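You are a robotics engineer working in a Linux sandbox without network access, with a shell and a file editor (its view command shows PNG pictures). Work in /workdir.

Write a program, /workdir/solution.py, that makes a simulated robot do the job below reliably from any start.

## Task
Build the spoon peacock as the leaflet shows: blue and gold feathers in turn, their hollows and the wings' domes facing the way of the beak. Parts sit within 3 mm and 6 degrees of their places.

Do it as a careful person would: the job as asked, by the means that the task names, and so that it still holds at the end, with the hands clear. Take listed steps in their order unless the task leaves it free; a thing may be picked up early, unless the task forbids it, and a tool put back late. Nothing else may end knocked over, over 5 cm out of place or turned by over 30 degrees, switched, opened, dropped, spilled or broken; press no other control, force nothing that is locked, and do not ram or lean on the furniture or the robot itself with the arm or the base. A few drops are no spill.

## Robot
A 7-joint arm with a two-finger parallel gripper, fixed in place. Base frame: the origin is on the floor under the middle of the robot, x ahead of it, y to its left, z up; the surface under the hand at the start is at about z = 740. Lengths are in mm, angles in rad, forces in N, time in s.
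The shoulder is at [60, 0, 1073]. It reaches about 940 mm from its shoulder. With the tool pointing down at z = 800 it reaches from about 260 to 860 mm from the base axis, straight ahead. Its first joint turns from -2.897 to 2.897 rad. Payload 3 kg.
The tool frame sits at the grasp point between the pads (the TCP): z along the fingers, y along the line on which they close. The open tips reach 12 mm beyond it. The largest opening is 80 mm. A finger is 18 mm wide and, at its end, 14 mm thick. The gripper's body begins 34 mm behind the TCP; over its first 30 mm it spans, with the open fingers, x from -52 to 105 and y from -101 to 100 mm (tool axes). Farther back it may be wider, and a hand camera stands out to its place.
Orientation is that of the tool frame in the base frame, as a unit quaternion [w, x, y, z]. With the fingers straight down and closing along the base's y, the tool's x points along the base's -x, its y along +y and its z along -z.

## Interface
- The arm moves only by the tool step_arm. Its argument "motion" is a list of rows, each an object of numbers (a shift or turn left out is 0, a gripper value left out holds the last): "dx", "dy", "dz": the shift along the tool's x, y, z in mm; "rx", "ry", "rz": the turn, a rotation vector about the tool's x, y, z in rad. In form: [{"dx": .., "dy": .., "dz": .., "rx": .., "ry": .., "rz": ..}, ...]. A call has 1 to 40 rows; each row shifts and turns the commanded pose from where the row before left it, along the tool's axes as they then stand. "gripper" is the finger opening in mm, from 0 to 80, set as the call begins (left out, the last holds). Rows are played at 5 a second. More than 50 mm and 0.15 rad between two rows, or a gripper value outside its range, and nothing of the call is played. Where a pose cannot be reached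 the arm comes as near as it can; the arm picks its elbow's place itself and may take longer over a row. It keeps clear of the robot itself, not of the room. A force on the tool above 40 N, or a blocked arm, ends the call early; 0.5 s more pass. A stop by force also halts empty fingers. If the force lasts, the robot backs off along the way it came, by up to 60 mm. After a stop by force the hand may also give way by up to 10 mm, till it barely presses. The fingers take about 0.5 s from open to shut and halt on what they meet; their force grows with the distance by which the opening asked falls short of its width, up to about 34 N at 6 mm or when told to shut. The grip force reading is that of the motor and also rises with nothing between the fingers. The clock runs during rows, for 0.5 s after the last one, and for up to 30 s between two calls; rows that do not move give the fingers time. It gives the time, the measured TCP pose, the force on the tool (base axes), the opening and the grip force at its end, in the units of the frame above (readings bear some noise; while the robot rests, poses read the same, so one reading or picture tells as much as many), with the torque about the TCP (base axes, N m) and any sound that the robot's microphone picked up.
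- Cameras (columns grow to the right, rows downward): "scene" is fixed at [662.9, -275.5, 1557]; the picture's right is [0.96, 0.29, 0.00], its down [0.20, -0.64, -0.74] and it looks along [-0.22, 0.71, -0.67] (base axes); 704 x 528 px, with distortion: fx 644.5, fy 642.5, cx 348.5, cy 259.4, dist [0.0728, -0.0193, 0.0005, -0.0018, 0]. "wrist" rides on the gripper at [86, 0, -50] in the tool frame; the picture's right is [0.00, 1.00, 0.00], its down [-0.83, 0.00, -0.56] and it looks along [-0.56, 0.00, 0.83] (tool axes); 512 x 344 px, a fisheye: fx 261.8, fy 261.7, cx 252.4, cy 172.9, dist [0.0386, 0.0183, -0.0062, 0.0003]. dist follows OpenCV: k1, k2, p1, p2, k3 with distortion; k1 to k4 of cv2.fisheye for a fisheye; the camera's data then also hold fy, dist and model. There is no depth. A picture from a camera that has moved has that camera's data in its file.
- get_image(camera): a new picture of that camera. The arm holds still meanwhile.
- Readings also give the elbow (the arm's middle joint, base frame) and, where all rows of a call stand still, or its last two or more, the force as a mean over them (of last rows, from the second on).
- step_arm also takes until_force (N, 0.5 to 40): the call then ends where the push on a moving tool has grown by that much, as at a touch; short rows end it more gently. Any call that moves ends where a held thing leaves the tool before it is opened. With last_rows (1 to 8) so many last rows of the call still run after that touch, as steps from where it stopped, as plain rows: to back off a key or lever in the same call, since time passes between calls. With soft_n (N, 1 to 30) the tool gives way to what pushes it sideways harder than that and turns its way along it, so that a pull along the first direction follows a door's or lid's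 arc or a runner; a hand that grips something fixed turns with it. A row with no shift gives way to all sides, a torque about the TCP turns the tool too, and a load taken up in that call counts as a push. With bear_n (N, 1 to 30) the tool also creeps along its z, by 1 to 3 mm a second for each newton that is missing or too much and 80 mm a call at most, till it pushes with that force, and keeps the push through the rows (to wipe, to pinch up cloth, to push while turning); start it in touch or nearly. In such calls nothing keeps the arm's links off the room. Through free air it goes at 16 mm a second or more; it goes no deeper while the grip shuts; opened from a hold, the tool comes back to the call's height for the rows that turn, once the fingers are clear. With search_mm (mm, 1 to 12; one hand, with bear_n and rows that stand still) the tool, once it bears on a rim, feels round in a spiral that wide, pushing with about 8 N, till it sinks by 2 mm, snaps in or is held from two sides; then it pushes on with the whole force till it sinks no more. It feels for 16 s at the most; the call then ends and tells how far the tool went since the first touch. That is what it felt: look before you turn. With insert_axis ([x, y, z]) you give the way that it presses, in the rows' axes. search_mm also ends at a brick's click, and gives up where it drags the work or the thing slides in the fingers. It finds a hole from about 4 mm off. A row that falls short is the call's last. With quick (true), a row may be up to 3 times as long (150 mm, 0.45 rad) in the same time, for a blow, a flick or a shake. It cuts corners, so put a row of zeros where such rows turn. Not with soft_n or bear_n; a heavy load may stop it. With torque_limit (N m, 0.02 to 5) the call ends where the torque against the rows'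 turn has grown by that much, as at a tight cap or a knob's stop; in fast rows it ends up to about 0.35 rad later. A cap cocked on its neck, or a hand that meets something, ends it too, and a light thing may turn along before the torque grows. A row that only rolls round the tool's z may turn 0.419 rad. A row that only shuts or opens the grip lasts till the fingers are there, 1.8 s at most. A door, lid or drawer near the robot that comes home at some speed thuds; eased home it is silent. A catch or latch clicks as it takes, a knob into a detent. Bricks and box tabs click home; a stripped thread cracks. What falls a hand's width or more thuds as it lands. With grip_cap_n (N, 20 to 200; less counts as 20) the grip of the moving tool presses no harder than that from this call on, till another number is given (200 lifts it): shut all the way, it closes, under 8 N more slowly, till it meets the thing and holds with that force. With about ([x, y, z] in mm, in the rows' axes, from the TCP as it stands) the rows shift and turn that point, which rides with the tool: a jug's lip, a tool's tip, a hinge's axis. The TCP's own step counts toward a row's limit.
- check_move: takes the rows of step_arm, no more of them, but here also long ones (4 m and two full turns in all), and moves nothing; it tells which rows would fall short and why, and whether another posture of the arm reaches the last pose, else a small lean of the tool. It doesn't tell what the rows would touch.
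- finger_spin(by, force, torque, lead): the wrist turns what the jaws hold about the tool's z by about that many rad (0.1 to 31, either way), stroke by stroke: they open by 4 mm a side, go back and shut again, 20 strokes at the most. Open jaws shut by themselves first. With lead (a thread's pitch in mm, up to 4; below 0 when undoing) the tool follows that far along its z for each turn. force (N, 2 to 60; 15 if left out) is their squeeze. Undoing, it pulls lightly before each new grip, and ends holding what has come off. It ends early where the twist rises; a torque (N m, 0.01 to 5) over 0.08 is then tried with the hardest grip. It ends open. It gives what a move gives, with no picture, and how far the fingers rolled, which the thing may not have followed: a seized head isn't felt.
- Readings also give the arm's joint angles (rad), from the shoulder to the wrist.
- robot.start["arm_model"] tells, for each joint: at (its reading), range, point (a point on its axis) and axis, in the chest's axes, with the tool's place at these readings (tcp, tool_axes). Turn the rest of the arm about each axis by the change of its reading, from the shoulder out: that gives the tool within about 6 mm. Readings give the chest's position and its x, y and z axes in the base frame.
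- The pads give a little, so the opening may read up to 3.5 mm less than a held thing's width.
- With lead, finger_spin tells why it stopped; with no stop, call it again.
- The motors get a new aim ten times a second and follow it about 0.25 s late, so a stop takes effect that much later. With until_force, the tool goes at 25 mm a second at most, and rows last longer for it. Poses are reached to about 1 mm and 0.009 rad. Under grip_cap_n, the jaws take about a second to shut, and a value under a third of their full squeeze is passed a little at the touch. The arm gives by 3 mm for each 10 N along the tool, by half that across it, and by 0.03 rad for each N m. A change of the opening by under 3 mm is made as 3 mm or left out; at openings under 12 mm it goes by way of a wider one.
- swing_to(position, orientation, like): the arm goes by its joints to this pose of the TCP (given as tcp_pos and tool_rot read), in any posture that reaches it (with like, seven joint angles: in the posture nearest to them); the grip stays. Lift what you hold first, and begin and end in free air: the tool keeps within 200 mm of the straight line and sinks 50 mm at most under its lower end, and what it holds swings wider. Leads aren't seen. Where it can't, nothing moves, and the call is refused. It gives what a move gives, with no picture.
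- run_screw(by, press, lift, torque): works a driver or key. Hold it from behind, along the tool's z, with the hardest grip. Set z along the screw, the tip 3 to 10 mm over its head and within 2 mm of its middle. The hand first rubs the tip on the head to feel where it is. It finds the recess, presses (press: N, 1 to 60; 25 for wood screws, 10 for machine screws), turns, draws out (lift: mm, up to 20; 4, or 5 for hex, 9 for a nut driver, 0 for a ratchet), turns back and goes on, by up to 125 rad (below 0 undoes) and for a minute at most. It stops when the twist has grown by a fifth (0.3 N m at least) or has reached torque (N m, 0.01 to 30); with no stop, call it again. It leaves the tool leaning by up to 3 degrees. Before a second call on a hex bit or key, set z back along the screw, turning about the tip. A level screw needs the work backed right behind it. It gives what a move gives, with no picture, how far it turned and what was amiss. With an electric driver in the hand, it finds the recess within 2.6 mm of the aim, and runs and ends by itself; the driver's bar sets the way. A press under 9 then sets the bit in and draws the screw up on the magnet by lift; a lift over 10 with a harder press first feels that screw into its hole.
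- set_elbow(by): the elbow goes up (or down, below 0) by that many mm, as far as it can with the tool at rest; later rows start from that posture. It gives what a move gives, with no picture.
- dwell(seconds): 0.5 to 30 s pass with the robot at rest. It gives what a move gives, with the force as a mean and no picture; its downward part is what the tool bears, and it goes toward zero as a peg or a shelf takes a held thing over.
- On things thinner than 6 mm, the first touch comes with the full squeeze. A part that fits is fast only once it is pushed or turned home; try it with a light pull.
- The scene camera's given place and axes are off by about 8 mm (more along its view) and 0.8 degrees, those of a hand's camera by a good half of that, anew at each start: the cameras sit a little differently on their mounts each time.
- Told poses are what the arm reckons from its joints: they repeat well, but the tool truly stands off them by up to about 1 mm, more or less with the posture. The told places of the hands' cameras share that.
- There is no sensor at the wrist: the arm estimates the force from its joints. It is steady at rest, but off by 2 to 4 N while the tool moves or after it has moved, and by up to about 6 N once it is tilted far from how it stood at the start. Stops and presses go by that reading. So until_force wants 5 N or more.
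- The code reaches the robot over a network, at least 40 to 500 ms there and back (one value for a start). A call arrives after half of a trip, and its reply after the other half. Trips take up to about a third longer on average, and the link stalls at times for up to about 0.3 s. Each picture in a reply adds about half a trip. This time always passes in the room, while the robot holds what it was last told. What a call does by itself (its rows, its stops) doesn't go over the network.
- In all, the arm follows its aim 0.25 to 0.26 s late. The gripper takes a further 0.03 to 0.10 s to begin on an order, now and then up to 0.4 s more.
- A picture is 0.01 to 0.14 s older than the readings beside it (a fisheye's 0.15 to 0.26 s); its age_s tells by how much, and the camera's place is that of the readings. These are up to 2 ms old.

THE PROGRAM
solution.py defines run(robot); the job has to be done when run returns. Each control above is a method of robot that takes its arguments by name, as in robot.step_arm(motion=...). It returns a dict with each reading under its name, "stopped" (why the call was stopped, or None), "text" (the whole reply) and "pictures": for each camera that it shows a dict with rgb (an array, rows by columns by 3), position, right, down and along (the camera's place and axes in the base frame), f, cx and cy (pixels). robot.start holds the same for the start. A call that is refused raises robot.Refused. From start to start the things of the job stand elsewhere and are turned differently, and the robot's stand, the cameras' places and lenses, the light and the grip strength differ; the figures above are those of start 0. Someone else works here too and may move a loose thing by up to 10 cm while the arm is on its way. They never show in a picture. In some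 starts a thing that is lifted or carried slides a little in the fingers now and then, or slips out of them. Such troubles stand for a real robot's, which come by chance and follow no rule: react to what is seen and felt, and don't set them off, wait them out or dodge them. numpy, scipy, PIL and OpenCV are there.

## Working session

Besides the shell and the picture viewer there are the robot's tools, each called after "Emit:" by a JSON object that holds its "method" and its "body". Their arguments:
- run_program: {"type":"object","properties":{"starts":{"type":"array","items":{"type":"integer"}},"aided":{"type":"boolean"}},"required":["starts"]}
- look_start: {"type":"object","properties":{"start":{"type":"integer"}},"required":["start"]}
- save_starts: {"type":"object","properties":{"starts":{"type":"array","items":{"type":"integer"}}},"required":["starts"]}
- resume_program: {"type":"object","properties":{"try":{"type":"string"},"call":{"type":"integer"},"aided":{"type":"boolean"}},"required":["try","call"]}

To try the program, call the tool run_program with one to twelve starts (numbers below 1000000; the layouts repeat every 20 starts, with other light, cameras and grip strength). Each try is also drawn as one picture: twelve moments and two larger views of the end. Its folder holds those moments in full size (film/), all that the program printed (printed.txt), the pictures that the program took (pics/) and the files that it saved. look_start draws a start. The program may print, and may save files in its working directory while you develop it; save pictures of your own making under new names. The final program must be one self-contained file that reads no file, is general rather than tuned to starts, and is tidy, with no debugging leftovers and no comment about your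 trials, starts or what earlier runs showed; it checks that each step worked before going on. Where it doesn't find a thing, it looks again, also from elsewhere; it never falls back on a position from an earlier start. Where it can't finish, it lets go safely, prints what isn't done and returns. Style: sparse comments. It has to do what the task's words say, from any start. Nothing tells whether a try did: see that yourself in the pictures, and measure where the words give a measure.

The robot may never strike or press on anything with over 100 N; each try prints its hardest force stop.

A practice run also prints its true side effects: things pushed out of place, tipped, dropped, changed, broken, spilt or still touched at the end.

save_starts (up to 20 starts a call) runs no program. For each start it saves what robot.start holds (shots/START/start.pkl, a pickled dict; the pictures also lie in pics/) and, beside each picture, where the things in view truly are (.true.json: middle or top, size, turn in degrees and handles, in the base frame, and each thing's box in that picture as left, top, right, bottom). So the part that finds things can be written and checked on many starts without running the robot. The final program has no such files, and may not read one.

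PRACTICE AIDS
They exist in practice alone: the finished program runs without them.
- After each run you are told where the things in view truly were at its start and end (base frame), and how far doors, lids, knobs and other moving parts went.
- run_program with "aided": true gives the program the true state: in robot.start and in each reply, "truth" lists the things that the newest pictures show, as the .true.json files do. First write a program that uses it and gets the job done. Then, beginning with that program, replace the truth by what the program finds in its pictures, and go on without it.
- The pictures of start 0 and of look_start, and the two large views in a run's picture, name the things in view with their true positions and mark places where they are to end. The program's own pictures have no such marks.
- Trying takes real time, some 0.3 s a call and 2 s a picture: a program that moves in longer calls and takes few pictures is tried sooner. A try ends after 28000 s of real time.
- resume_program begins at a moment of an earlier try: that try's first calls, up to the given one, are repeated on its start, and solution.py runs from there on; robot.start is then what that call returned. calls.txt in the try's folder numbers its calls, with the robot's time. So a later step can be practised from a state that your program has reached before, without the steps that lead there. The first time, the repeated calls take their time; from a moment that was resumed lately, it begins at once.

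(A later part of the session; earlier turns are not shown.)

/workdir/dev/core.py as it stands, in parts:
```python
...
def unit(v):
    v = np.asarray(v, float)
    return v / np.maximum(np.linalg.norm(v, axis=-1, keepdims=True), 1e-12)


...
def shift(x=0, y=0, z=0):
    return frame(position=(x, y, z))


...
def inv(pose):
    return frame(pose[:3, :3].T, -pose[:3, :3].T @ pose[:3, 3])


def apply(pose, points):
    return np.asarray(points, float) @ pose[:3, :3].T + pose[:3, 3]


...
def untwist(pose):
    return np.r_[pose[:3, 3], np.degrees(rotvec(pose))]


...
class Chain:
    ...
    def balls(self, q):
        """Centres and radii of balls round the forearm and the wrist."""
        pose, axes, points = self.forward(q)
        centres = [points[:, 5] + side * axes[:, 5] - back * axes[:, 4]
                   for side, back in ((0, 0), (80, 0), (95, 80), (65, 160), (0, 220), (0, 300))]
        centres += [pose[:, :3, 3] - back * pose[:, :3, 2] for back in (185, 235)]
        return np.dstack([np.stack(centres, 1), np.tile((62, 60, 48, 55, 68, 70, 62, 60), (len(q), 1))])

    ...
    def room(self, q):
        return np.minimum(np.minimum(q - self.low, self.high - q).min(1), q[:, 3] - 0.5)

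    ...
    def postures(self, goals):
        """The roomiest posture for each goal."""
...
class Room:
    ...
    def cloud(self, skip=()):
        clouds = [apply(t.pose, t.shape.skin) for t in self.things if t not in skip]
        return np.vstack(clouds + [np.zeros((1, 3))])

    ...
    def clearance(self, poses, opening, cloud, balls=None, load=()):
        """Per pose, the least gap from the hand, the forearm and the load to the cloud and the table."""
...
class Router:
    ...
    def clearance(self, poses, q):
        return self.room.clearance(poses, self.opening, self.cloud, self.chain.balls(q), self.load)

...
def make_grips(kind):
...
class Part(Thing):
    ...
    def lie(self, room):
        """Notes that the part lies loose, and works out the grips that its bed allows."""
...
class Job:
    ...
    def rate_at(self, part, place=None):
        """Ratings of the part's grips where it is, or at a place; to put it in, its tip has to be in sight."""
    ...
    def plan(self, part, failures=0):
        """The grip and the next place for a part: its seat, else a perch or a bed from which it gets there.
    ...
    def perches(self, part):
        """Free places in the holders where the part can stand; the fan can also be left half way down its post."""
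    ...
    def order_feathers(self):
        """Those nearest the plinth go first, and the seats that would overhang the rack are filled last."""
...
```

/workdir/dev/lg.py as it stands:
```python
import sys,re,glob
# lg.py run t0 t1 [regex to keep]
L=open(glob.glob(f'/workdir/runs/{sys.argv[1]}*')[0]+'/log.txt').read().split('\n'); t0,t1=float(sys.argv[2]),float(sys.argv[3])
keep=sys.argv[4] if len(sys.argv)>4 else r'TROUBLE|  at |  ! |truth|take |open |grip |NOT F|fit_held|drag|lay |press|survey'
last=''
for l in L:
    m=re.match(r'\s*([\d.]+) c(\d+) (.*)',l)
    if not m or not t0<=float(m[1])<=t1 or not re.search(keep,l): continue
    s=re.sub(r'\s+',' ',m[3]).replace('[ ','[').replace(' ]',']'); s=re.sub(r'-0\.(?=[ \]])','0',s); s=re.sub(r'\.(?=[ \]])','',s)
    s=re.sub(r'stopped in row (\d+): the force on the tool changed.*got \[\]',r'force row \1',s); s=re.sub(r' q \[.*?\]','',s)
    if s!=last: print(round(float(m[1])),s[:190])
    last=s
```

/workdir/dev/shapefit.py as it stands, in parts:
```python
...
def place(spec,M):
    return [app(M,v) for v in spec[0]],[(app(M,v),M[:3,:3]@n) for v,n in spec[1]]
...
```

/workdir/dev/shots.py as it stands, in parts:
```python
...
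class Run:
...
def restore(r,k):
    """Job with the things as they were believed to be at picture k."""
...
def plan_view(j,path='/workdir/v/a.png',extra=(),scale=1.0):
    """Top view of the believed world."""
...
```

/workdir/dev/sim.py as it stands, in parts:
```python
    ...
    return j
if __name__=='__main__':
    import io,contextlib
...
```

Emit:
{"method": "run_program", "body": {"starts": [60,61,62,63,64,65,66,67,68,69,70,71], "aided": true}}

```text
start 60: the program ran to its end; ended at 1777 s after 739 calls; force stops 0; side effects: none; picture: runs/029_start60/film.png
truly, at the start (base frame, mm): peacock plinth middle [395.0, 388.0, 780.0], turned -53.0 degrees; tail fan middle [695.0, 269.0, 803.0], turned -45.0 degrees; blue feather middle [201.0, 720.0, 812.0], turned -41.0 degrees; gold feather middle [167.0, 643.0, 812.0], turned -41.0 degrees; blue feather middle [239.0, 687.0, 812.0], turned -41.0 degrees; gold feather middle [205.0, 610.0, 812.0], turned -41.0 degrees; blue feather middle [276.0, 654.0, 812.0], turned -41.0 degrees; gold feather middle [243.0, 577.0, 812.0], turned -41.0 degrees; blue feather middle [314.0, 621.0, 812.0], turned -41.0 degrees; leg tube middle [631.0, 242.0, 777.0], turned -45.0 degrees; leg tube middle [666.0, 206.0, 777.0], turned -45.0 degrees; peacock body middle [604.0, 334.0, 795.0], turned -45.0 degrees; wing middle [507.0, 253.0, 785.0], turned -45.0 degrees; wing middle [546.0, 214.0, 785.0], turned -45.0 degrees; peacock neck middle [812.0, 304.0, 747.0], turned 104.0 degrees; crest middle [584.0, 182.0, 769.0], turned -45.0 degrees
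truly, at the end (base frame, mm): peacock plinth middle [377.0, 429.0, 780.0], turned -65.0 degrees; tail fan middle [411.0, 446.0, 821.0], turned -65.0 degrees; blue feather middle [201.0, 720.0, 812.0], turned -41.0 degrees; gold feather middle [167.0, 643.0, 812.0], turned -41.0 degrees; blue feather middle [239.0, 687.0, 812.0], turned -41.0 degrees; gold feather middle [205.0, 610.0, 812.0], turned -41.0 degrees; blue feather middle [276.0, 654.0, 812.0], turned -41.0 degrees; gold feather middle [243.0, 577.0, 812.0], turned -41.0 degrees; blue feather middle [314.0, 621.0, 812.0], turned -41.0 degrees; leg tube middle [357.0, 433.0, 785.0], turned -78.0 degrees; leg tube middle [367.0, 412.0, 785.0], turned -52.0 degrees; peacock body middle [552.0, 428.0, 766.0], turned 166.0 degrees; wing middle [507.0, 253.0, 785.0], turned -46.0 degrees; wing middle [546.0, 213.0, 785.0], turned -46.0 degrees; peacock neck middle [812.0, 304.0, 747.0], turned 104.0 degrees; crest middle [585.0, 181.0, 769.0], turned -46.0 degrees
the fan slipped out of the fingers
the fan was not found
the body slipped out of the fingers
the plinth did not get between the fingers
Not in place: body, wing, wing, neck, crest
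seated 10 real 2390 pictures 273

start 61: the program ran to its end; ended at 1523 s after 616 calls; force stops 0; side effects: none; picture: runs/029_start61/film.png
truly, at the start (base frame, mm): peacock plinth middle [571.0, -95.0, 780.0], turned 28.0 degrees; tail fan middle [598.0, -374.0, 803.0], turned -88.0 degrees; blue feather middle [498.0, 217.0, 812.0], turned -60.0 degrees; gold feather middle [441.0, 155.0, 812.0], turned -60.0 degrees; blue feather middle [523.0, 174.0, 812.0], turned -60.0 degrees; gold feather middle [466.0, 112.0, 812.0], turned -60.0 degrees; blue feather middle [548.0, 131.0, 812.0], turned -60.0 degrees; gold feather middle [492.0, 69.0, 812.0], turned -60.0 degrees; blue feather middle [573.0, 87.0, 812.0], turned -60.0 degrees; leg tube middle [533.0, -351.0, 777.0], turned -88.0 degrees; leg tube middle [534.0, -401.0, 777.0], turned -88.0 degrees; peacock body middle [575.0, -264.0, 795.0], turned -88.0 degrees; wing middle [449.0, -258.0, 785.0], turned -88.0 degrees; wing middle [451.0, -313.0, 785.0], turned -88.0 degrees; peacock neck middle [361.0, -124.0, 747.0], turned 123.0 degrees; crest middle [457.0, -363.0, 769.0], turned -88.0 degrees
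truly, at the end (base frame, mm): peacock plinth middle [620.0, -39.0, 780.0], turned -86.0 degrees; tail fan middle [517.0, -122.0, 747.0], turned -67.0 degrees; blue feather middle [498.0, 217.0, 812.0], turned -60.0 degrees; gold feather middle [441.0, 155.0, 812.0], turned -60.0 degrees; blue feather middle [523.0, 174.0, 812.0], turned -60.0 degrees; gold feather middle [466.0, 112.0, 812.0], turned -60.0 degrees; blue feather middle [548.0, 131.0, 812.0], turned -60.0 degrees; gold feather middle [492.0, 69.0, 812.0], turned -60.0 degrees; blue feather middle [573.0, 87.0, 812.0], turned -60.0 degrees; leg tube middle [532.0, -352.0, 777.0], turned -89.0 degrees; leg tube middle [534.0, -402.0, 777.0], turned -88.0 degrees; peacock body middle [575.0, -266.0, 795.0], turned -89.0 degrees; wing middle [451.0, -259.0, 785.0], turned -89.0 degrees; wing middle [452.0, -314.0, 785.0], turned -89.0 degrees; peacock neck middle [361.0, -124.0, 747.0], turned 123.0 degrees; crest middle [458.0, -364.0, 769.0], turned -89.0 degrees
the fan slipped out of the fingers
the plinth is not where it was
Not in place: fan, tube, tube, body, wing, wing, neck, crest
seated 7 real 2258 pictures 200

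start 62: the program ran to its end; ended at 2109 s after 1093 calls; force stops 1, the hardest at 40 N; side effects: none; picture: runs/029_start62/film.png
truly, at the start (base frame, mm): peacock plinth middle [586.0, 64.0, 780.0], turned -98.0 degrees; tail fan middle [568.0, -288.0, 803.0], turned -104.0 degrees; blue feather middle [661.0, 332.0, 812.0], turned -105.0 degrees; gold feather middle [577.0, 328.0, 812.0], turned -105.0 degrees; blue feather middle [648.0, 283.0, 812.0], turned -105.0 degrees; gold feather middle [564.0, 279.0, 812.0], turned -105.0 degrees; blue feather middle [635.0, 235.0, 812.0], turned -105.0 degrees; gold feather middle [552.0, 231.0, 812.0], turned -105.0 degrees; blue feather middle [623.0, 186.0, 812.0], turned -105.0 degrees; leg tube middle [511.0, -248.0, 777.0], turned -104.0 degrees; leg tube middle [499.0, -296.0, 777.0], turned -104.0 degrees; peacock body middle [576.0, -177.0, 795.0], turned -104.0 degrees; wing middle [457.0, -136.0, 785.0], turned -104.0 degrees; wing middle [443.0, -189.0, 785.0], turned -104.0 degrees; peacock neck middle [353.0, 14.0, 747.0], turned -83.0 degrees; crest middle [435.0, -239.0, 769.0], turned -104.0 degrees
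truly, at the end (base frame, mm): peacock plinth middle [588.0, 64.0, 780.0], turned -76.0 degrees; tail fan middle [625.0, 73.0, 821.0], turned 104.0 degrees; blue feather middle [661.0, 332.0, 812.0], turned -105.0 degrees; gold feather middle [577.0, 328.0, 812.0], turned -105.0 degrees; blue feather middle [648.0, 283.0, 812.0], turned -105.0 degrees; gold feather middle [564.0, 279.0, 812.0], turned -105.0 degrees; blue feather middle [635.0, 235.0, 812.0], turned -105.0 degrees; gold feather middle [552.0, 231.0, 812.0], turned -105.0 degrees; blue feather middle [623.0, 186.0, 812.0], turned -105.0 degrees; leg tube middle [570.0, 71.0, 785.0], turned -178.0 degrees; peacock body middle [573.0, 59.0, 837.0], turned -76.0 degrees; wing middle [568.0, 107.0, 880.0], turned -77.0 degrees; wing middle [593.0, 15.0, 880.0], turned -76.0 degrees; peacock neck middle [537.0, 52.0, 905.0], turned -76.0 degrees
the fan slipped out of the fingers
the tube slipped out of the fingers
the body slipped out of the fingers
the body did not go in
the body is not where it was put
the plinth is not where it was
Not in place: crest
seated 14 real 2994 pictures 364

start 63: the program ran to its end; ended at 1648 s after 620 calls; force stops 0; side effects: none; picture: runs/029_start63/film.png
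truly, at the start (base frame, mm): peacock plinth middle [539.0, 323.0, 780.0], turned 156.0 degrees; tail fan middle [776.0, 90.0, 803.0], turned -48.0 degrees; blue feather middle [416.0, 631.0, 812.0], turned -72.0 degrees; gold feather middle [348.0, 582.0, 812.0], turned -72.0 degrees; blue feather middle [431.0, 583.0, 812.0], turned -72.0 degrees; gold feather middle [363.0, 535.0, 812.0], turned -72.0 degrees; blue feather middle [447.0, 535.0, 812.0], turned -72.0 degrees; gold feather middle [378.0, 487.0, 812.0], turned -72.0 degrees; blue feather middle [462.0, 488.0, 812.0], turned -72.0 degrees; leg tube middle [711.0, 64.0, 777.0], turned -48.0 degrees; leg tube middle [744.0, 27.0, 777.0], turned -48.0 degrees; peacock body middle [687.0, 158.0, 795.0], turned -48.0 degrees; wing middle [587.0, 81.0, 785.0], turned -48.0 degrees; wing middle [624.0, 40.0, 785.0], turned -48.0 degrees; peacock neck middle [699.0, 308.0, 747.0], turned 174.0 degrees; crest middle [662.0, 6.0, 769.0], turned -48.0 degrees
truly, at the end (base frame, mm): peacock plinth middle [559.0, 304.0, 780.0], turned -53.0 degrees; tail fan middle [598.0, 443.0, 747.0], turned -86.0 degrees; blue feather middle [416.0, 631.0, 812.0], turned -72.0 degrees; gold feather middle [348.0, 582.0, 812.0], turned -72.0 degrees; blue feather middle [431.0, 583.0, 812.0], turned -72.0 degrees; gold feather middle [363.0, 535.0, 812.0], turned -72.0 degrees; blue feather middle [447.0, 535.0, 812.0], turned -72.0 degrees; gold feather middle [378.0, 487.0, 812.0], turned -72.0 degrees; blue feather middle [462.0, 488.0, 812.0], turned -72.0 degrees; leg tube middle [711.0, 64.0, 777.0], turned -48.0 degrees; leg tube middle [744.0, 27.0, 777.0], turned -48.0 degrees; peacock body middle [687.0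, 157.0, 795.0], turned -48.0 degrees; wing middle [587.0, 81.0, 785.0], turned -48.0 degrees; wing middle [624.0, 40.0, 785.0], turned -48.0 degrees; peacock neck middle [518.0, 172.0, 747.0], turned 48.0 degrees; crest middle [661.0, 6.0, 769.0], turned -48.0 degrees
the neck slipped out of the fingers
the fan slipped out of the fingers
Not in place: fan, tube, tube, body, wing, wing, neck, crest
seated 7 real 2376 pictures 189

start 64: the program ran to its end; ended at 1593 s after 600 calls; force stops 0; side effects: none; picture: runs/029_start64/film.png
truly, at the start (base frame, mm): peacock plinth middle [421.0, 546.0, 780.0], turned 17.0 degrees; tail fan middle [678.0, 270.0, 803.0], turned -51.0 degrees; blue feather middle [158.0, 559.0, 812.0], turned -32.0 degrees; gold feather middle [137.0, 478.0, 812.0], turned -32.0 degrees; blue feather middle [201.0, 533.0, 812.0], turned -32.0 degrees; gold feather middle [180.0, 452.0, 812.0], turned -32.0 degrees; blue feather middle [243.0, 507.0, 812.0], turned -32.0 degrees; gold feather middle [223.0, 426.0, 812.0], turned -32.0 degrees; blue feather middle [286.0, 481.0, 812.0], turned -32.0 degrees; leg tube middle [612.0, 248.0, 777.0], turned -51.0 degrees; leg tube middle [643.0, 209.0, 777.0], turned -51.0 degrees; peacock body middle [593.0, 342.0, 795.0], turned -51.0 degrees; wing middle [489.0, 271.0, 785.0], turned -51.0 degrees; wing middle [524.0, 228.0, 785.0], turned -51.0 degrees; peacock neck middle [336.0, 366.0, 747.0], turned -173.0 degrees; crest middle [559.0, 193.0, 769.0], turned -51.0 degrees
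truly, at the end (base frame, mm): peacock plinth middle [391.0, 566.0, 780.0], turned -26.0 degrees; tail fan middle [429.0, 380.0, 747.0], turned -33.0 degrees; blue feather middle [158.0, 559.0, 812.0], turned -32.0 degrees; gold feather middle [137.0, 478.0, 812.0], turned -32.0 degrees; blue feather middle [201.0, 533.0, 812.0], turned -32.0 degrees; gold feather middle [180.0, 452.0, 812.0], turned -32.0 degrees; blue feather middle [243.0, 507.0, 812.0], turned -32.0 degrees; gold feather middle [223.0, 426.0, 812.0], turned -32.0 degrees; blue feather middle [286.0, 481.0, 812.0], turned -32.0 degrees; leg tube middle [612.0, 248.0, 777.0], turned -51.0 degrees; leg tube middle [643.0, 209.0, 777.0], turned -51.0 degrees; peacock body middle [593.0, 342.0, 795.0], turned -51.0 degrees; wing middle [489.0, 271.0, 785.0], turned -51.0 degrees; wing middle [524.0, 228.0, 785.0], turned -51.0 degrees; peacock neck middle [336.0, 366.0, 747.0], turned -173.0 degrees; crest middle [560.0, 193.0, 769.0], turned -51.0 degrees
the plinth is not where it was
the fan slipped out of the fingers
Not in place: fan, tube, tube, body, wing, wing, neck, crest
seated 7 real 2308 pictures 185

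start 65: the program ran to its end; ended at 594 s after 254 calls; force stops 0; side effects: none; picture: runs/029_start65/film.png
truly, at the start (base frame, mm): peacock plinth middle [583.0, -132.0, 780.0], turned 140.0 degrees; tail fan middle [587.0, -429.0, 803.0], turned -69.0 degrees; blue feather middle [517.0, 216.0, 812.0], turned -65.0 degrees; gold feather middle [455.0, 160.0, 812.0], turned -65.0 degrees; blue feather middle [538.0, 171.0, 812.0], turned -65.0 degrees; gold feather middle [476.0, 114.0, 812.0], turned -65.0 degrees; blue feather middle [559.0, 125.0, 812.0], turned -65.0 degrees; gold feather middle [497.0, 69.0, 812.0], turned -65.0 degrees; blue feather middle [580.0, 80.0, 812.0], turned -65.0 degrees; leg tube middle [517.0, -429.0, 777.0], turned -69.0 degrees; leg tube middle [535.0, -476.0, 777.0], turned -69.0 degrees; peacock body middle [529.0, -333.0, 795.0], turned -69.0 degrees; wing middle [409.0, -369.0, 785.0], turned -69.0 degrees; wing middle [428.0, -420.0, 785.0], turned -69.0 degrees; peacock neck middle [410.0, -222.0, 747.0], turned -60.0 degrees; crest middle [450.0, -465.0, 769.0], turned -69.0 degrees
truly, at the end (base frame, mm): peacock plinth middle [583.0, -132.0, 780.0], turned -110.0 degrees; tail fan middle [587.0, -266.0, 756.0], turned -84.0 degrees; blue feather middle [517.0, 216.0, 812.0], turned -65.0 degrees; gold feather middle [455.0, 160.0, 812.0], turned -65.0 degrees; blue feather middle [538.0, 171.0, 812.0], turned -65.0 degrees; gold feather middle [476.0, 114.0, 812.0], turned -65.0 degrees; blue feather middle [559.0, 125.0, 812.0], turned -65.0 degrees; gold feather middle [497.0, 69.0, 812.0], turned -65.0 degrees; blue feather middle [580.0, 80.0, 812.0], turned -65.0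 degrees; leg tube middle [517.0, -429.0, 777.0], turned -69.0 degrees; leg tube middle [535.0, -476.0, 777.0], turned -69.0 degrees; peacock body middle [528.0, -334.0, 795.0], turned -70.0 degrees; wing middle [408.0, -369.0, 785.0], turned -69.0 degrees; wing middle [427.0, -421.0, 785.0], turned -69.0 degrees; peacock neck middle [410.0, -222.0, 747.0], turned -60.0 degrees; crest middle [450.0, -465.0, 769.0], turned -69.0 degrees
the fan slipped out of the fingers
the fan was not found
Not in place: fan, tube, tube, body, wing, wing, neck, crest
seated 7 real 950 pictures 116

start 66: the program ran to its end; ended at 2214 s after 985 calls; force stops 0; side effects: none; picture: runs/029_start66/film.png
truly, at the start (base frame, mm): peacock plinth middle [507.0, 480.0, 780.0], turned 86.0 degrees; tail fan middle [728.0, 308.0, 803.0], turned -22.0 degrees; blue feather middle [195.0, 538.0, 812.0], turned -39.0 degrees; gold feather middle [164.0, 460.0, 812.0], turned -39.0 degrees; blue feather middle [234.0, 506.0, 812.0], turned -39.0 degrees; gold feather middle [203.0, 428.0, 812.0], turned -39.0 degrees; blue feather middle [273.0, 475.0, 812.0], turned -39.0 degrees; gold feather middle [242.0, 397.0, 812.0], turned -39.0 degrees; blue feather middle [312.0, 443.0, 812.0], turned -39.0 degrees; leg tube middle [680.0, 257.0, 777.0], turned -22.0 degrees; leg tube middle [727.0, 239.0, 777.0], turned -22.0 degrees; peacock body middle [618.0, 330.0, 795.0], turned -22.0 degrees; wing middle [562.0, 218.0, 785.0], turned -22.0 degrees; wing middle [614.0, 197.0, 785.0], turned -22.0 degrees; peacock neck middle [388.0, 144.0, 747.0], turned 47.0 degrees; crest middle [662.0, 183.0, 769.0], turned -22.0 degrees
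truly, at the end (base frame, mm): peacock plinth middle [507.0, 481.0, 780.0], turned -54.0 degrees; tail fan middle [538.0, 503.0, 821.0], turned -54.0 degrees; blue feather middle [195.0, 538.0, 812.0], turned -39.0 degrees; gold feather middle [164.0, 460.0, 812.0], turned -39.0 degrees; blue feather middle [234.0, 506.0, 812.0], turned -39.0 degrees; gold feather middle [203.0, 428.0, 812.0], turned -39.0 degrees; blue feather middle [273.0, 475.0, 812.0], turned -39.0 degrees; gold feather middle [242.0, 397.0, 812.0], turned -39.0 degrees; blue feather middle [312.0, 443.0, 812.0], turned -39.0 degrees; leg tube middle [487.0, 481.0, 785.0], turned -54.0 degrees; leg tube middle [501.0, 462.0, 785.0], turned -60.0 degrees; peacock body middle [494.0, 471.0, 837.0], turned -54.0 degrees; wing middle [470.0, 513.0, 880.0], turned -57.0 degrees; wing middle [527.0, 437.0, 881.0], turned -52.0 degrees; peacock neck middle [463.0, 449.0, 904.0], turned -54.0 degrees; crest middle [465.0, 451.0, 969.0], turned 126.0 degrees
the fan slipped out of the fingers
the fan was not found
the body slipped out of the fingers
the wing slipped out of the fingers
the wing did not go in
the wing did not get between the fingers
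The peacock is built.
seated 15 real 2743 pictures 334

start 67: the program ran to its end; ended at 2216 s after 922 calls; force stops 3, the hardest at 40 N; side effects: none; picture: runs/029_start67/film.png
truly, at the start (base frame, mm): peacock plinth middle [604.0, 356.0, 780.0], turned -69.0 degrees; tail fan middle [885.0, 270.0, 803.0], turned -28.0 degrees; blue feather middle [380.0, 667.0, 812.0], turned -36.0 degrees; gold feather middle [353.0, 588.0, 812.0], turned -36.0 degrees; blue feather middle [420.0, 638.0, 812.0], turned -36.0 degrees; gold feather middle [394.0, 559.0, 812.0], turned -36.0 degrees; blue feather middle [461.0, 609.0, 812.0], turned -36.0 degrees; gold feather middle [434.0, 529.0, 812.0], turned -36.0 degrees; blue feather middle [501.0, 580.0, 812.0], turned -36.0 degrees; leg tube middle [833.0, 225.0, 777.0], turned -28.0 degrees; leg tube middle [877.0, 201.0, 777.0], turned -28.0 degrees; peacock body middle [779.0, 304.0, 795.0], turned -28.0 degrees; wing middle [711.0, 198.0, 785.0], turned -28.0 degrees; wing middle [760.0, 172.0, 785.0], turned -28.0 degrees; peacock neck middle [594.0, 186.0, 747.0], turned -129.0 degrees; crest middle [806.0, 153.0, 769.0], turned -28.0 degrees
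truly, at the end (base frame, mm): peacock plinth middle [576.0, 379.0, 780.0], turned -80.0 degrees; tail fan middle [614.0, 386.0, 821.0], turned 101.0 degrees; blue feather middle [380.0, 667.0, 812.0], turned -36.0 degrees; gold feather middle [353.0, 588.0, 812.0], turned -36.0 degrees; blue feather middle [420.0, 638.0, 812.0], turned -36.0 degrees; gold feather middle [394.0, 559.0, 812.0], turned -36.0 degrees; blue feather middle [461.0, 609.0, 812.0], turned -36.0 degrees; gold feather middle [434.0, 529.0, 812.0], turned -36.0 degrees; blue feather middle [501.0, 580.0, 812.0], turned -36.0 degrees; leg tube middle [559.0, 387.0, 785.0], turned 117.0 degrees; leg tube middle [563.0, 364.0, 785.0], turned -92.0 degrees; peacock body middle [571.0, 243.0, 764.0], turned -89.0 degrees; wing middle [711.0, 198.0, 785.0], turned -28.0 degrees; wing middle [760.0, 172.0, 785.0], turned -28.0 degrees; peacock neck middle [462.0, 435.0, 747.0], turned 83.0 degrees; crest middle [806.0, 153.0, 769.0], turned -28.0 degrees
the fan slipped out of the fingers
the fan was not found
the plinth is not where it was
the tube slipped out of the fingers
the tube did not go in
the body slipped out of the fingers
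Not in place: body, wing, wing, neck, crest
seated 10 real 2800 pictures 319

start 68: the program ran to its end; ended at 1115 s after 402 calls; force stops 0; side effects: none; picture: runs/029_start68/film.png
truly, at the start (base frame, mm): peacock plinth middle [598.0, 406.0, 780.0], turned -108.0 degrees; tail fan middle [810.0, 235.0, 803.0], turned -53.0 degrees; blue feather middle [397.0, 607.0, 812.0], turned -73.0 degrees; gold feather middle [327.0, 560.0, 812.0], turned -73.0 degrees; blue feather middle [411.0, 559.0, 812.0], turned -73.0 degrees; gold feather middle [342.0, 512.0, 812.0], turned -73.0 degrees; blue feather middle [426.0, 512.0, 812.0], turned -73.0 degrees; gold feather middle [357.0, 464.0, 812.0], turned -73.0 degrees; blue feather middle [440.0, 464.0, 812.0], turned -73.0 degrees; leg tube middle [743.0, 215.0, 777.0], turned -53.0 degrees; leg tube middle [773.0, 176.0, 777.0], turned -53.0 degrees; peacock body middle [728.0, 310.0, 795.0], turned -53.0 degrees; wing middle [622.0, 243.0, 785.0], turned -53.0 degrees; wing middle [655.0, 199.0, 785.0], turned -53.0 degrees; peacock neck middle [533.0, 100.0, 747.0], turned -72.0 degrees; crest middle [689.0, 162.0, 769.0], turned -53.0 degrees
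truly, at the end (base frame, mm): peacock plinth middle [557.0, 429.0, 780.0], turned -27.0 degrees; tail fan middle [574.0, 463.0, 821.0], turned 153.0 degrees; blue feather middle [397.0, 607.0, 812.0], turned -73.0 degrees; gold feather middle [327.0, 560.0, 812.0], turned -73.0 degrees; blue feather middle [411.0, 559.0, 812.0], turned -73.0 degrees; gold feather middle [342.0, 512.0, 812.0], turned -73.0 degrees; blue feather middle [426.0, 512.0, 812.0], turned -73.0 degrees; gold feather middle [357.0, 464.0, 812.0], turned -73.0 degrees; blue feather middle [440.0, 464.0, 812.0], turned -73.0 degrees; leg tube middle [538.0, 420.0, 785.0], turned -27.0 degrees; leg tube middle [560.0, 409.0, 785.0], turned -28.0 degrees; peacock body middle [618.0, 304.0, 769.0], turned -65.0 degrees; wing middle [621.0, 242.0, 785.0], turned -53.0 degrees; wing middle [655.0, 199.0, 785.0], turned -53.0 degrees; peacock neck middle [533.0, 100.0, 747.0], turned -72.0 degrees; crest middle [689.0, 162.0, 769.0], turned -53.0 degrees
the fan slipped out of the fingers
the body slipped out of the fingers
the body was not found
the body lies out of the hand's reach
Not in place: body, wing, wing, neck, crest
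seated 10 real 2157 pictures 149

start 69: the program ran to its end; ended at 3095 s after 1173 calls; force stops 0; side effects: none; picture: runs/029_start69/film.png
truly, at the start (base frame, mm): peacock plinth middle [625.0, 107.0, 780.0], turned -109.0 degrees; tail fan middle [562.0, -430.0, 803.0], turned -98.0 degrees; blue feather middle [402.0, 163.0, 812.0], turned -53.0 degrees; gold feather middle [353.0, 95.0, 812.0], turned -53.0 degrees; blue feather middle [432.0, 123.0, 812.0], turned -53.0 degrees; gold feather middle [383.0, 55.0, 812.0], turned -53.0 degrees; blue feather middle [462.0, 83.0, 812.0], turned -53.0 degrees; gold feather middle [413.0, 15.0, 812.0], turned -53.0 degrees; blue feather middle [492.0, 43.0, 812.0], turned -53.0 degrees; leg tube middle [501.0, -396.0, 777.0], turned -98.0 degrees; leg tube middle [494.0, -446.0, 777.0], turned -98.0 degrees; peacock body middle [557.0, -318.0, 795.0], turned -98.0 degrees; wing middle [434.0, -291.0, 785.0], turned -98.0 degrees; wing middle [426.0, -346.0, 785.0], turned -98.0 degrees; peacock neck middle [339.0, -436.0, 747.0], turned -145.0 degrees; crest middle [424.0, -396.0, 769.0], turned -98.0 degrees
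truly, at the end (base frame, mm): peacock plinth middle [626.0, 107.0, 780.0], turned -109.0 degrees; tail fan middle [662.0, 95.0, 821.0], turned -109.0 degrees; blue feather middle [402.0, 163.0, 812.0], turned -53.0 degrees; gold feather middle [353.0, 95.0, 812.0], turned -53.0 degrees; blue feather middle [432.0, 123.0, 812.0], turned -53.0 degrees; gold feather middle [383.0, 55.0, 812.0], turned -53.0 degrees; blue feather middle [462.0, 83.0, 812.0], turned -53.0 degrees; gold feather middle [413.0, 15.0, 812.0], turned -53.0 degrees; blue feather middle [492.0, 43.0, 812.0], turned -53.0 degrees; leg tube middle [629.0, -95.0, 746.0], turned 79.0 degrees; leg tube middle [490.0, -446.0, 777.0], turned -98.0 degrees; peacock body middle [552.0, -319.0, 795.0], turned -98.0 degrees; wing middle [429.0, -292.0, 785.0], turned -98.0 degrees; wing middle [422.0, -347.0, 785.0], turned -98.0 degrees; peacock neck middle [339.0, -436.0, 747.0], turned -145.0 degrees; crest middle [421.0, -397.0, 769.0], turned -98.0 degrees
the fan slipped out of the fingers
the fan did not get between the fingers
the fan was not found
the tube slipped out of the fingers
Not in place: tube, tube, body, wing, wing, neck, crest
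seated 8 real 3509 pictures 440

start 70: the program ran to its end; ended at 704 s after 303 calls; force stops 0; side effects: none; picture: runs/029_start70/film.png
truly, at the start (base frame, mm): peacock plinth middle [307.0, 387.0, 780.0], turned -109.0 degrees; tail fan middle [538.0, 209.0, 803.0], turned -46.0 degrees; blue feather middle [217.0, 711.0, 812.0], turned -52.0 degrees; gold feather middle [170.0, 642.0, 812.0], turned -52.0 degrees; blue feather middle [248.0, 672.0, 812.0], turned -52.0 degrees; gold feather middle [201.0, 603.0, 812.0], turned -52.0 degrees; blue feather middle [279.0, 633.0, 812.0], turned -52.0 degrees; gold feather middle [232.0, 563.0, 812.0], turned -52.0 degrees; blue feather middle [310.0, 593.0, 812.0], turned -52.0 degrees; leg tube middle [474.0, 181.0, 777.0], turned -46.0 degrees; leg tube middle [509.0, 145.0, 777.0], turned -46.0 degrees; peacock body middle [447.0, 273.0, 795.0], turned -46.0 degrees; wing middle [350.0, 193.0, 785.0], turned -46.0 degrees; wing middle [389.0, 153.0, 785.0], turned -46.0 degrees; peacock neck middle [716.0, 202.0, 747.0], turned 154.0 degrees; crest middle [427.0, 121.0, 769.0], turned -46.0 degrees
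truly, at the end (base frame, mm): peacock plinth middle [347.0, 426.0, 780.0], turned -48.0 degrees; tail fan middle [367.0, 435.0, 801.0], turned -71.0 degrees; blue feather middle [217.0, 711.0, 812.0], turned -52.0 degrees; gold feather middle [170.0, 642.0, 812.0], turned -52.0 degrees; blue feather middle [248.0, 672.0, 812.0], turned -52.0 degrees; gold feather middle [201.0, 603.0, 812.0], turned -52.0 degrees; blue feather middle [279.0, 633.0, 812.0], turned -52.0 degrees; gold feather middle [232.0, 563.0, 812.0], turned -52.0 degrees; blue feather middle [310.0, 593.0, 812.0], turned -52.0 degrees; leg tube middle [474.0, 181.0, 777.0], turned -46.0 degrees; leg tube middle [509.0, 145.0, 777.0], turned -46.0 degrees; peacock body middle [447.0, 273.0, 795.0], turned -46.0 degrees; wing middle [350.0, 193.0, 785.0], turned -46.0 degrees; wing middle [389.0, 153.0, 785.0], turned -46.0 degrees; peacock neck middle [716.0, 202.0, 747.0], turned 154.0 degrees; crest middle [427.0, 121.0, 769.0], turned -46.0 degrees
the fan slipped out of the fingers
the fan was not found
Not in place: fan, tube, tube, body, wing, wing, neck, crest
seated 7 real 1192 pictures 126

start 71: the program ran to its end; ended at 1023 s after 531 calls; force stops 0; side effects: none; picture: runs/029_start71/film.png
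truly, at the start (base frame, mm): peacock plinth middle [484.0, 347.0, 780.0], turned -139.0 degrees; tail fan middle [635.0, 140.0, 803.0], turned -45.0 degrees; blue feather middle [337.0, 624.0, 812.0], turned -67.0 degrees; gold feather middle [273.0, 570.0, 812.0], turned -67.0 degrees; blue feather middle [356.0, 578.0, 812.0], turned -67.0 degrees; gold feather middle [293.0, 524.0, 812.0], turned -67.0 degrees; blue feather middle [376.0, 532.0, 812.0], turned -67.0 degrees; gold feather middle [312.0, 478.0, 812.0], turned -67.0 degrees; blue feather middle [396.0, 486.0, 812.0], turned -67.0 degrees; leg tube middle [571.0, 112.0, 777.0], turned -45.0 degrees; leg tube middle [606.0, 76.0, 777.0], turned -45.0 degrees; peacock body middle [543.0, 204.0, 795.0], turned -45.0 degrees; wing middle [447.0, 123.0, 785.0], turned -45.0 degrees; wing middle [486.0, 84.0, 785.0], turned -45.0 degrees; peacock neck middle [682.0, 23.0, 747.0], turned 177.0 degrees; crest middle [524.0, 51.0, 769.0], turned -45.0 degrees
truly, at the end (base frame, mm): peacock plinth middle [484.0, 353.0, 780.0], turned -63.0 degrees; tail fan middle [518.0, 371.0, 821.0], turned 117.0 degrees; blue feather middle [337.0, 624.0, 812.0], turned -67.0 degrees; gold feather middle [273.0, 570.0, 812.0], turned -67.0 degrees; blue feather middle [356.0, 578.0, 812.0], turned -67.0 degrees; gold feather middle [293.0, 524.0, 812.0], turned -67.0 degrees; blue feather middle [376.0, 532.0, 812.0], turned -67.0 degrees; gold feather middle [312.0, 478.0, 812.0], turned -67.0 degrees; blue feather middle [396.0, 486.0, 812.0], turned -67.0 degrees; leg tube middle [464.0, 356.0, 785.0], turned -62.0 degrees; leg tube middle [475.0, 335.0, 785.0], turned -123.0 degrees; peacock body middle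 [469.0, 345.0, 837.0], turned -63.0 degrees; wing middle [453.0, 390.0, 880.0], turned -64.0 degrees; wing middle [498.0, 306.0, 881.0], turned -61.0 degrees; peacock neck middle [436.0, 328.0, 904.0], turned -63.0 degrees; crest middle [439.0, 330.0, 969.0], turned -63.0 degrees
the fan slipped out of the fingers
the tube slipped out of the fingers
the wing did not go in
the neck slipped out of the fingers
The peacock is built.
seated 15 real 1485 pictures 177
```

```bash
cd /workdir
cd dev; for s in 61 63 64; do echo == $s; python lg.py 029_start$s 0 900 'lying|take |TROUBLE|grip|DROP|raked|set_plinth' | cut -c1-170 | head -24; done
```

```text
== 61
70  lying 15 [331.3 -121.8 744] 0.81 [-1 0 0.1] truth [-199 73.5 7.6] off [-0.5 -1.5 0.9] tilt 88 vs 86.9
70 set_plinth
70 take plinth 
110  grip 0 to plinth [0 38 68 0 0 0]
110 take fan 
128 DROP fan [584 -202.9 920.6] rel [106.6 -14.1 180.6]
130 TROUBLE Slipped the fan slipped out of the fingers ['advance', 'insert', 'travel2', 'travel2', 'travel', 'play2', 'grip', 'play2', 'play'] [584.2 -181.6 922.4]
156  lying 28 [591.7 -158.8 814.2] 0.78 [-0.5 0 0.9] truth [70.9 3.3 43] off [0.2 0.3 0.1] tilt 31 vs 31.3
156  grip 4 to plinth [0 38 68 0 0 0]
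156 take fan 
178 DROP fan [643.9 -76.9 888.7] rel [-0.4 75.4 148.6]
180 TROUBLE Slipped the fan slipped out of the fingers ['advance', 'inspect', 'travel2', 'travel2', 'travel', 'play2', 'grip', 'play2', 'play'] [647 -72.1 889.3]
202  lying 36 [650.8 -134.6 775.1] 0.5 [-0.4 -0.9 -0.2] truth [59.1 85.8 18.9] off [2.4 0.4 31.5] tilt 77 vs 104.4
220  lying 39 [649 -146.5 767] 0.49 [-0.3 -0.8 -0.5] truth [59.1 85.8 18.9] off [2.2 -9 32.2] tilt 77 vs 121.6
236  lying 42 [567.7 -236.9 786.6] 0.46 [0 0 1] truth [59.1 85.8 18.9] off [29.6 -18.3 -22.3] tilt 77 vs 0.6
251  lying 45 [650.5 -161.5 786.6] 0.51 [0 0 1] truth [59.1 85.8 18.9] off [22.9 15.2 -21.8] tilt 77 vs 0.2
267  lying 48 [648.3 -84.6 775.1] 0.96 [0.4 -0.9 0.2] truth [59.1 85.8 18.9] off [-0.2 0.7 -0.1] tilt 77 vs 76.6
267  grip none
267 set_plinth
300  raked to [562 -159.5 756.7]
313  lying 53 [552.4 -174.8 761.2] 0.39 [0 -0.9 -0.4] truth [61.1 46.7 31.9] off [27.6 5.8 -16] tilt 90 vs 114.4
342  lying 59 [652.6 -132.1 786.6] 0.79 [0 -1 0] truth [61.1 46.7 31.9] off [0.4 1.2 0.1] tilt 90 vs 90.1
342  grip none
342 set_plinth
== 63
72  lying 15 [680.6 288 744] 0.78 [-1 -0.2 0] truth [-151.8 -51.5 7.3] off [1 1.6 -0.3] tilt 88 vs 87.7
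72 set_plinth
72 take plinth 
119 take neck 
148 DROP neck [502.3 248.1 830.1] rel [35.5 -76.1 90.1]
151 TROUBLE Slipped the neck slipped out of the fingers ['park', 'lay', 'reach', 'travel2', 'travel2', 'travel', 'play2', 'grip', 'play2', 'play'] [502.2 247.9 821.5]
177  lying 27 [502.3 185.9 747.6] 0.81 [-1 -0.1 0] truth [104.5 -112.1 7.1] off [3 0.6 0] tilt 88 vs 90.2
177  grip 0 to plinth [0 38 68 0 0 0]
177 take fan 
207 DROP fan [677.9 187 915.9] rel [193.8 21.4 175.9]
209 TROUBLE Slipped the fan slipped out of the fingers ['advance', 'insert', 'travel2', 'travel2', 'travel', 'play2', 'grip', 'play2', 'play'] [658.9 213 918.1]
237  lying 36 [813.8 -65.2 786.6] 0.2 [0 0 1] truth [151.2 98.8 6.9] off [17.8 390.3 -34.2] tilt 94 vs 0.1
251  lying 39 [715.1 271.2 747.5] 0.44 [0 -1 -0.1] truth [151.2 98.8 6.9] off [12.8 -2.2 29.9] tilt 94 vs 93.9
269  lying 42 [734.8 282.8 746.4] 0.97 [0 -1 -0.1] truth [151.2 98.8 6.9] off [0.1 0.7 -0.5] tilt 94 vs 93.9
269  grip none
293  raked to [680.6 286.6 748.5]
305  lying 45 [694.3 299.1 747.5] 0.94 [0 -1 -0.1] truth [117.8 98.9 6.9] off [0.3 0 0] tilt 94 vs 93.6
305  grip none
305 set_plinth
341  raked to [648.3 346.4 747.8]
353  lying 50 [662.3 358.6 746.9] 0.93 [0 -1 -0.1] truth [51.6 111.7 6.9] off [-0.3 0.1 -0.8] tilt 94 vs 93.6
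353  grip none
353 set_plinth
397  raked to [577.2 441.8 747.9]
== 64
79  lying 15 [806.3 -231.1 744] 0.03 [-1 -0.1 0] truth [-133.5 -147.2 8.8] off [98.7 -761.4 -118.1] tilt 88 vs 87.6
101  lying 18 [321.3 338.9 744] 0.73 [-1 -0.2 0] truth [-133.5 -147.2 8.8] off [2.2 -1.1 -1.2] tilt 88 vs 88.0
101 set_plinth
101 take plinth 
116 TROUBLE Moved the plinth is not where it was ['set_plinth', 'take2', 'take', 'refit'] [425.4 530.6 853.5]
144 set_plinth
144 take plinth 
178  grip 0 to plinth [0 38 68 0 0 0]
178 take fan 
200 DROP fan [449.4 518.9 924.9] rel [72.3 -15.4 185.4]
203 TROUBLE Slipped the fan slipped out of the fingers ['advance', 'insert', 'travel2', 'travel2', 'travel', 'play2', 'grip', 'play2', 'play'] [428.7 535.8 927]
230  lying 39 [448.8 523.2 814.2] 0.48 [-0.6 0 0.8] truth [85.6 -63.3 7.5] off [-2.9 52.1 -45.4] tilt 94 vs 34.6
249  lying 42 [440.3 530.2 788.6] 1.07 [0 -1 -0.1] truth [85.6 -63.3 7.5] off [0.2 -0.3 -0.8] tilt 94 vs 93.7
249  grip none
278  raked to [422.2 414.8 747.5]
291  lying 45 [412.9 398.7 746.5] 1.04 [0 -1 -0.1] truth [93 -132.2 7.5] off [0.4 -0.1 -0.4] tilt 94 vs 93.8
291  grip none
291 set_plinth
328  raked to [420.8 381.7 747.7]
342  lying 50 [411.6 365.5 746.7] 1.03 [0 -1 -0.1] truth [106.2 -164 7.6] off [0.5 -0.1 -0.2] tilt 94 vs 93.8
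342  grip none
342 set_plinth
374  raked to [448.3 403 747.7]
385  lying 55 [439.1 386.9 746.8] 1.06 [0 -1 -0.1] truth [120.8 -133.2 7.7] off [0.6 -0.1 -0.5] tilt 94 vs 93.7
```

```bash
cd /workdir/dev; export OMP_NUM_THREADS=1 OPENBLAS_NUM_THREADS=1; cat > why.py <<'E'
"""Why is there no plan: python why.py RUN k name"""
from shots import *
import sys,time
np.set_printoptions(precision=2,suppress=True,linewidth=200)
def load(run,k,name):
    r=Run(run); j=restore(r,k)
    c=[p for p in j.parts if name in p.name and p in j.room.things and p.parent is None]
    part=c[0]; part.lie(j.room); j.order_feathers(); return r,j,part
def explain(j,part,place,gs):
    pose=part.pose if place is None else place.pose@shift(z=place.drop); cloud=j.room.cloud([part])
    for k in gs:
        g=part.grips[k]; T=pose@g.pose; q,room=j.arm.chain.postures(np.array([T,T@shift(z=-45)]))
        s=unit(apply(inv(g.pose@j.eye.mount),part.tip))
        print(f'  {k} w{g.width:.0f} lean{np.degrees(np.arccos(-T[2,2])):.0f} gap',j.room.clearance([T,T@shift(z=-45)],g.opening,cloud),'arm',j.room.clearance([T],g.opening,cloud,j.arm.chain.balls(q[:1])),'room',room,'sight %.2f'%s[1])
if __name__=='__main__':
    r,j,part=load(sys.argv[1],int(sys.argv[2]),sys.argv[3]); n=len(make_grips(part.kind)); plan_view(j)
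    print('up',part.pose[2,:3],'here',j.rate_at(part)); explain(j,part,None,range(n,len(part.grips)))
    if len(sys.argv)>4:
        pl=j.perches(part)[int(sys.argv[4])]; print('perch',j.rate_at(part,pl)); explain(j,part,pl,range(n,len(part.grips)))
    t0=time.time(); p=j.plan(part); print(p and (part.grips.index(p[0]),untwist(p[1].local)),time.time()-t0)
E
python lg.py 029_start64 249 262 | cut -c1-100 | head -5; python why.py 029_start64 50 fan -1 2>&1 | tail -42
```

```text
Traceback (most recent call last):
  File "/workdir/dev/why.py", line 16, in <module>
    r,j,part=load(sys.argv[1],int(sys.argv[2]),sys.argv[3]); n=len(make_grips(part.kind)); plan_view(j)
             ~~~~^^^^^^^^^^^^^^^^^^^^^^^^^^^^^^^^^^^^^^^^^^
  File "/workdir/dev/why.py", line 8, in load
    part=c[0]; part.lie(j.room); j.order_feathers(); return r,j,part
         ~^^^
IndexError: list index out of range
```

```bash
cd /workdir/dev; export OMP_NUM_THREADS=1 OPENBLAS_NUM_THREADS=1; python why.py 029_start64 48 fan -1 2>&1 | tail -42
```

```text
up [ 0.   -1.   -0.07] here [0.   0.   0.   0.   0.   0.   0.   0.   0.   0.   0.   0.   0.66 0.   0.66 0.   0.   0.   0.55 0.55 0.   0.   0.54 0.   0.   0.  ]
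  12 w15 lean0 gap [ 2.53 30.  ] arm [2.53] room [0.8  0.88] sight 0.42
  13 w15 lean46 gap [0. 0.] arm [0.] room [0.7  0.56] sight 0.47
  14 w15 lean0 gap [ 2.53 30.  ] arm [2.53] room [0.57 0.5 ] sight 0.26
  15 w15 lean25 gap [ 2.53 30.  ] arm [2.53] room [0.3  0.43] sight 0.26
  16 w15 lean38 gap [ 2.53 19.85] arm [2.53] room [-1. -1.] sight 0.24
  17 w15 lean46 gap [ 2.53 14.08] arm [2.53] room [-1. -1.] sight 0.23
  18 w15 lean0 gap [ 2.93 30.  ] arm [2.93] room [0.83 0.91] sight 0.39
  19 w15 lean25 gap [ 2.93 26.83] arm [2.93] room [0.96 0.99] sight 0.43
  20 w15 lean38 gap [0.   6.06] arm [0.] room [0.8  0.78] sight 0.43
  21 w15 lean46 gap [0. 0.] arm [0.] room [0.67 0.5 ] sight 0.43
  22 w15 lean0 gap [ 2.93 30.  ] arm [2.93] room [0.57 0.5 ] sight 0.30
  23 w15 lean25 gap [ 2.93 30.  ] arm [2.93] room [0.32 0.41] sight 0.31
  24 w15 lean38 gap [ 2.93 22.92] arm [2.93] room [-1. -1.] sight 0.29
  25 w15 lean46 gap [ 2.93 13.63] arm [2.93] room [-1. -1.] sight 0.28
perch [1.   0.84 0.84 0.73 0.64 0.58 1.   0.84 0.67 0.73 0.64 0.58 0.   0.   0.   0.   0.   0.   0.   0.   0.   0.   0.   0.   0.   0.  ]
  12 w15 lean94 gap [0. 0.] arm [-32.75] room [0.13 0.17] sight 0.42
  13 w15 lean140 gap [ -79.68 -114.03] arm [-166.55] room [0.3  0.24] sight 0.47
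  14 w15 lean94 gap [-44.2  -47.15] arm [-44.2] room [0.14 0.17] sight 0.26
  15 w15 lean69 gap [-20.06  -3.76] arm [-20.06] room [-1. -1.] sight 0.26
  16 w15 lean56 gap [0. 0.] arm [-56.73] room [-1.    0.16] sight 0.24
  17 w15 lean48 gap [ 7.78 11.2 ] arm [-38.07] room [0.03 0.01] sight 0.23
  18 w15 lean94 gap [0. 0.] arm [-33.18] room [0.14 0.18] sight 0.39
  19 w15 lean119 gap [-45.79 -67.44] arm [-100.65] room [0.38 0.43] sight 0.43
  20 w15 lean132 gap [ -72.69 -102.66] arm [-147.56] room [0.37 0.33] sight 0.43
  21 w15 lean140 gap [ -85.68 -120.03] arm [-172.55] room [0.29 0.23] sight 0.43
  22 w15 lean94 gap [-50.2  -53.15] arm [-50.2] room [0.14 0.18] sight 0.30
  23 w15 lean69 gap [-26.06  -9.76] arm [-26.06] room [-1. -1.] sight 0.31
  24 w15 lean56 gap [-2.42  0.  ] arm [-57.61] room [-1.    0.14] sight 0.29
  25 w15 lean48 gap [3.25 7.37] arm [-41.15] room [ 0.03 -1.  ] sight 0.28
None 2.9290249347686768
```

```bash
cd /workdir/dev; f() { echo == $1; python lg.py 029_start$1 $2 $3 'lying|take |TROUBLE|grip [0-9n]|DROP|raked|set_plinth' | sed 's/\[.adva.*//; s/\[.set_pl.*//' | cut -c1-130 | head -$4; }; f 60 500 1300 26; f 67 900 1700 22; f 68 500 1200 16
```

```text
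== 60
504  lying 87 [714.9 109.6 786.6] 0.29 [0 0 1] truth [118.9 121.9 15.1] off [110.5 340.4 -26.7] tilt 81 vs 0.2
518  lying 90 [747.4 149.5 786.6] 0.14 [0 0 1] truth [118.9 121.9 15.1] off [-188.4 357.3 -26.6] tilt 81 vs 0.1
532  lying 93 [792.4 122.7 747.5] 0.16 [0 0 1] truth [118.9 121.9 15.1] off [-194.7 402 -27.4] tilt 81 vs 0.2
548  lying 96 [710 524.6 786.6] 0.25 [0 -1 -0.1] truth [118.9 121.9 15.1] off [159.2 5.3 -207.6] tilt 81 vs 93.0
593  lying 106 [509.7 384.7 765.5] 0.98 [0.3 -1 0.2] truth [118.5 122.4 15.2] off [0.2 0.3 -1] tilt 81 vs 81.2
593  grip none
624  raked to [492.2 383.4 753.4]
635  lying 109 [510.5 383.9 756.5] 0.98 [0 -1 -0.1] truth [109.4 112.3 7.2] off [-0.2 0 -1.2] tilt 94 vs 93.7
635  grip 15 to None [549 408.7 750.3 -69.6 -68.8 68.8]
635 take fan 
690  lying 114 [530.3 409 746.4] 1.06 [0 -1 -0.1] truth [85 135.8 7.2] off [0 0.2 0.9] tilt 94 vs 93.8
690  grip 17 to plinth [0 38 68 0 0 0]
690 take fan 
726  grip 26 to plinth [0 38 68 0 0 0]
782 take fan 
811  grip 1 to plinth [-12 -16 28 0 0 0]
811 take tube 
850  grip 10 to plinth [12 -16 28 0 0 0]
850 take tube 
892  grip 0 to plinth [0 -16 62 0 0 0]
892 take body 
909 DROP body [503.2 271.5 954.1] rel [197.1 48.6 214.6]
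912 TROUBLE Slipped the body slipped out of the fingers 
939  lying 157 [560.1 424 777.8] 0.7 [0.9 0.3 0.2] truth [79.1 182.3 23] off [-0.3 1 0.4] tilt 79 vs 78.4
939  grip none
983  raked to [495.2 447.6 756.9]
== 67
954  lying 128 [617.7 254.5 746.4] 0.99 [0 -1 -0.1] truth [124.7 19.1 7.2] off [0.3 0 0.1] tilt 94 vs 93.7
954  grip 16 to None [551.7 531.8 750.3 -17.7 118.1 -118.1]
954 take fan 
976 DROP fan [536 250.8 853.7] rel [119.8 -61.3 113.9]
978 TROUBLE Slipped the fan slipped out of the fingers 
1004  lying 136 [543.3 219.1 747.5] 0.96 [0 -1 -0.1] truth [147.3 -60 7.2] off [-0.2 0 -0.1] tilt 94 vs 93.7
1004  grip 17 to plinth [0 38 68 0 0 0]
1004 take fan 
1035  grip 26 to plinth [0 38 68 0 0 0]
1088 take fan 
1116  grip 0 to plinth [-12 -16 28 0 0 0]
1116 take tube 
1134 DROP tube [690.9 253.9 898.8] rel [143.7 91 158.3]
1136 TROUBLE Slipped the tube slipped out of the fingers 
1162  lying 161 [613 181 745.7] 1.1 [0.1 -1 0] truth [201 -1.1 5.2] off [1 0 0] tilt 90 vs 90.0
1162  grip 22 to plinth [-12 -16 28 0 0 0]
1162 take tube 
1197  grip 23 to plinth [-12 -16 28 0 0 0]
1230 TROUBLE Trouble the tube did not go in 
1254  grip none
1275 TROUBLE Trouble the tube did not go in 
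1282  grip none
== 68
504  grip 3 to plinth [-12 -16 28 0 0 0]
504 take tube 
550  grip 9 to plinth [12 -16 28 0 0 0]
550 take tube 
595  grip 0 to plinth [0 -16 62 0 0 0]
595 take body 
610 DROP body [691.5 289.3 878.4] rel [183.7 -61.4 140.1]
613 TROUBLE Slipped the body slipped out of the fingers 
638  lying 103 [619.3 302.1 765.2] 0.5 [0.1 -0.2 -1] truth [112.2 -82 30.3] off [-12.8 15.9 17.5] tilt 108 vs 165.5
680  lying 106 [630.7 294.2 788.3] 0.47 [0.2 -0.3 -0.9] truth [112.2 -82 30.3] off [-15.2 19.8 12.7] tilt 108 vs 160.3
721  lying 109 [864.9 57.5 777.8] 0.34 [0 0 1] truth [112.2 -82 30.3] off [-433.6 25.6 -12.5] tilt 108 vs 0.9
762  lying 112 [808.3 27.2 777.8] 0.45 [0 0 1] truth [112.2 -82 30.3] off [404.9 25.4 -7.2] tilt 108 vs 0.2
803  lying 115 [888.3 1.3 777.8] 0.43 [0 0 1] truth [112.2 -82 30.3] off [412.2 -30.3 -6.9] tilt 108 vs 0.7
842  lying 118 [919.9 174.9 777.8] 0.48 [0 0 1] truth [112.2 -82 30.3] off [49 407.8 -4.5] tilt 108 vs 0.3
878  lying 121 [995.2 141.6 777.8] 0.46 [0 0 1] truth [112.2 -82 30.3] off [-207.3 389.7 -3] tilt 108 vs 0.4
920  lying 123 [923.7 17.6 777.8] 0.4 [0 0.7 0.7] truth [112.2 -82 30.3] off [-430.5 -140.6 149.3] tilt 108 vs 47.6
```

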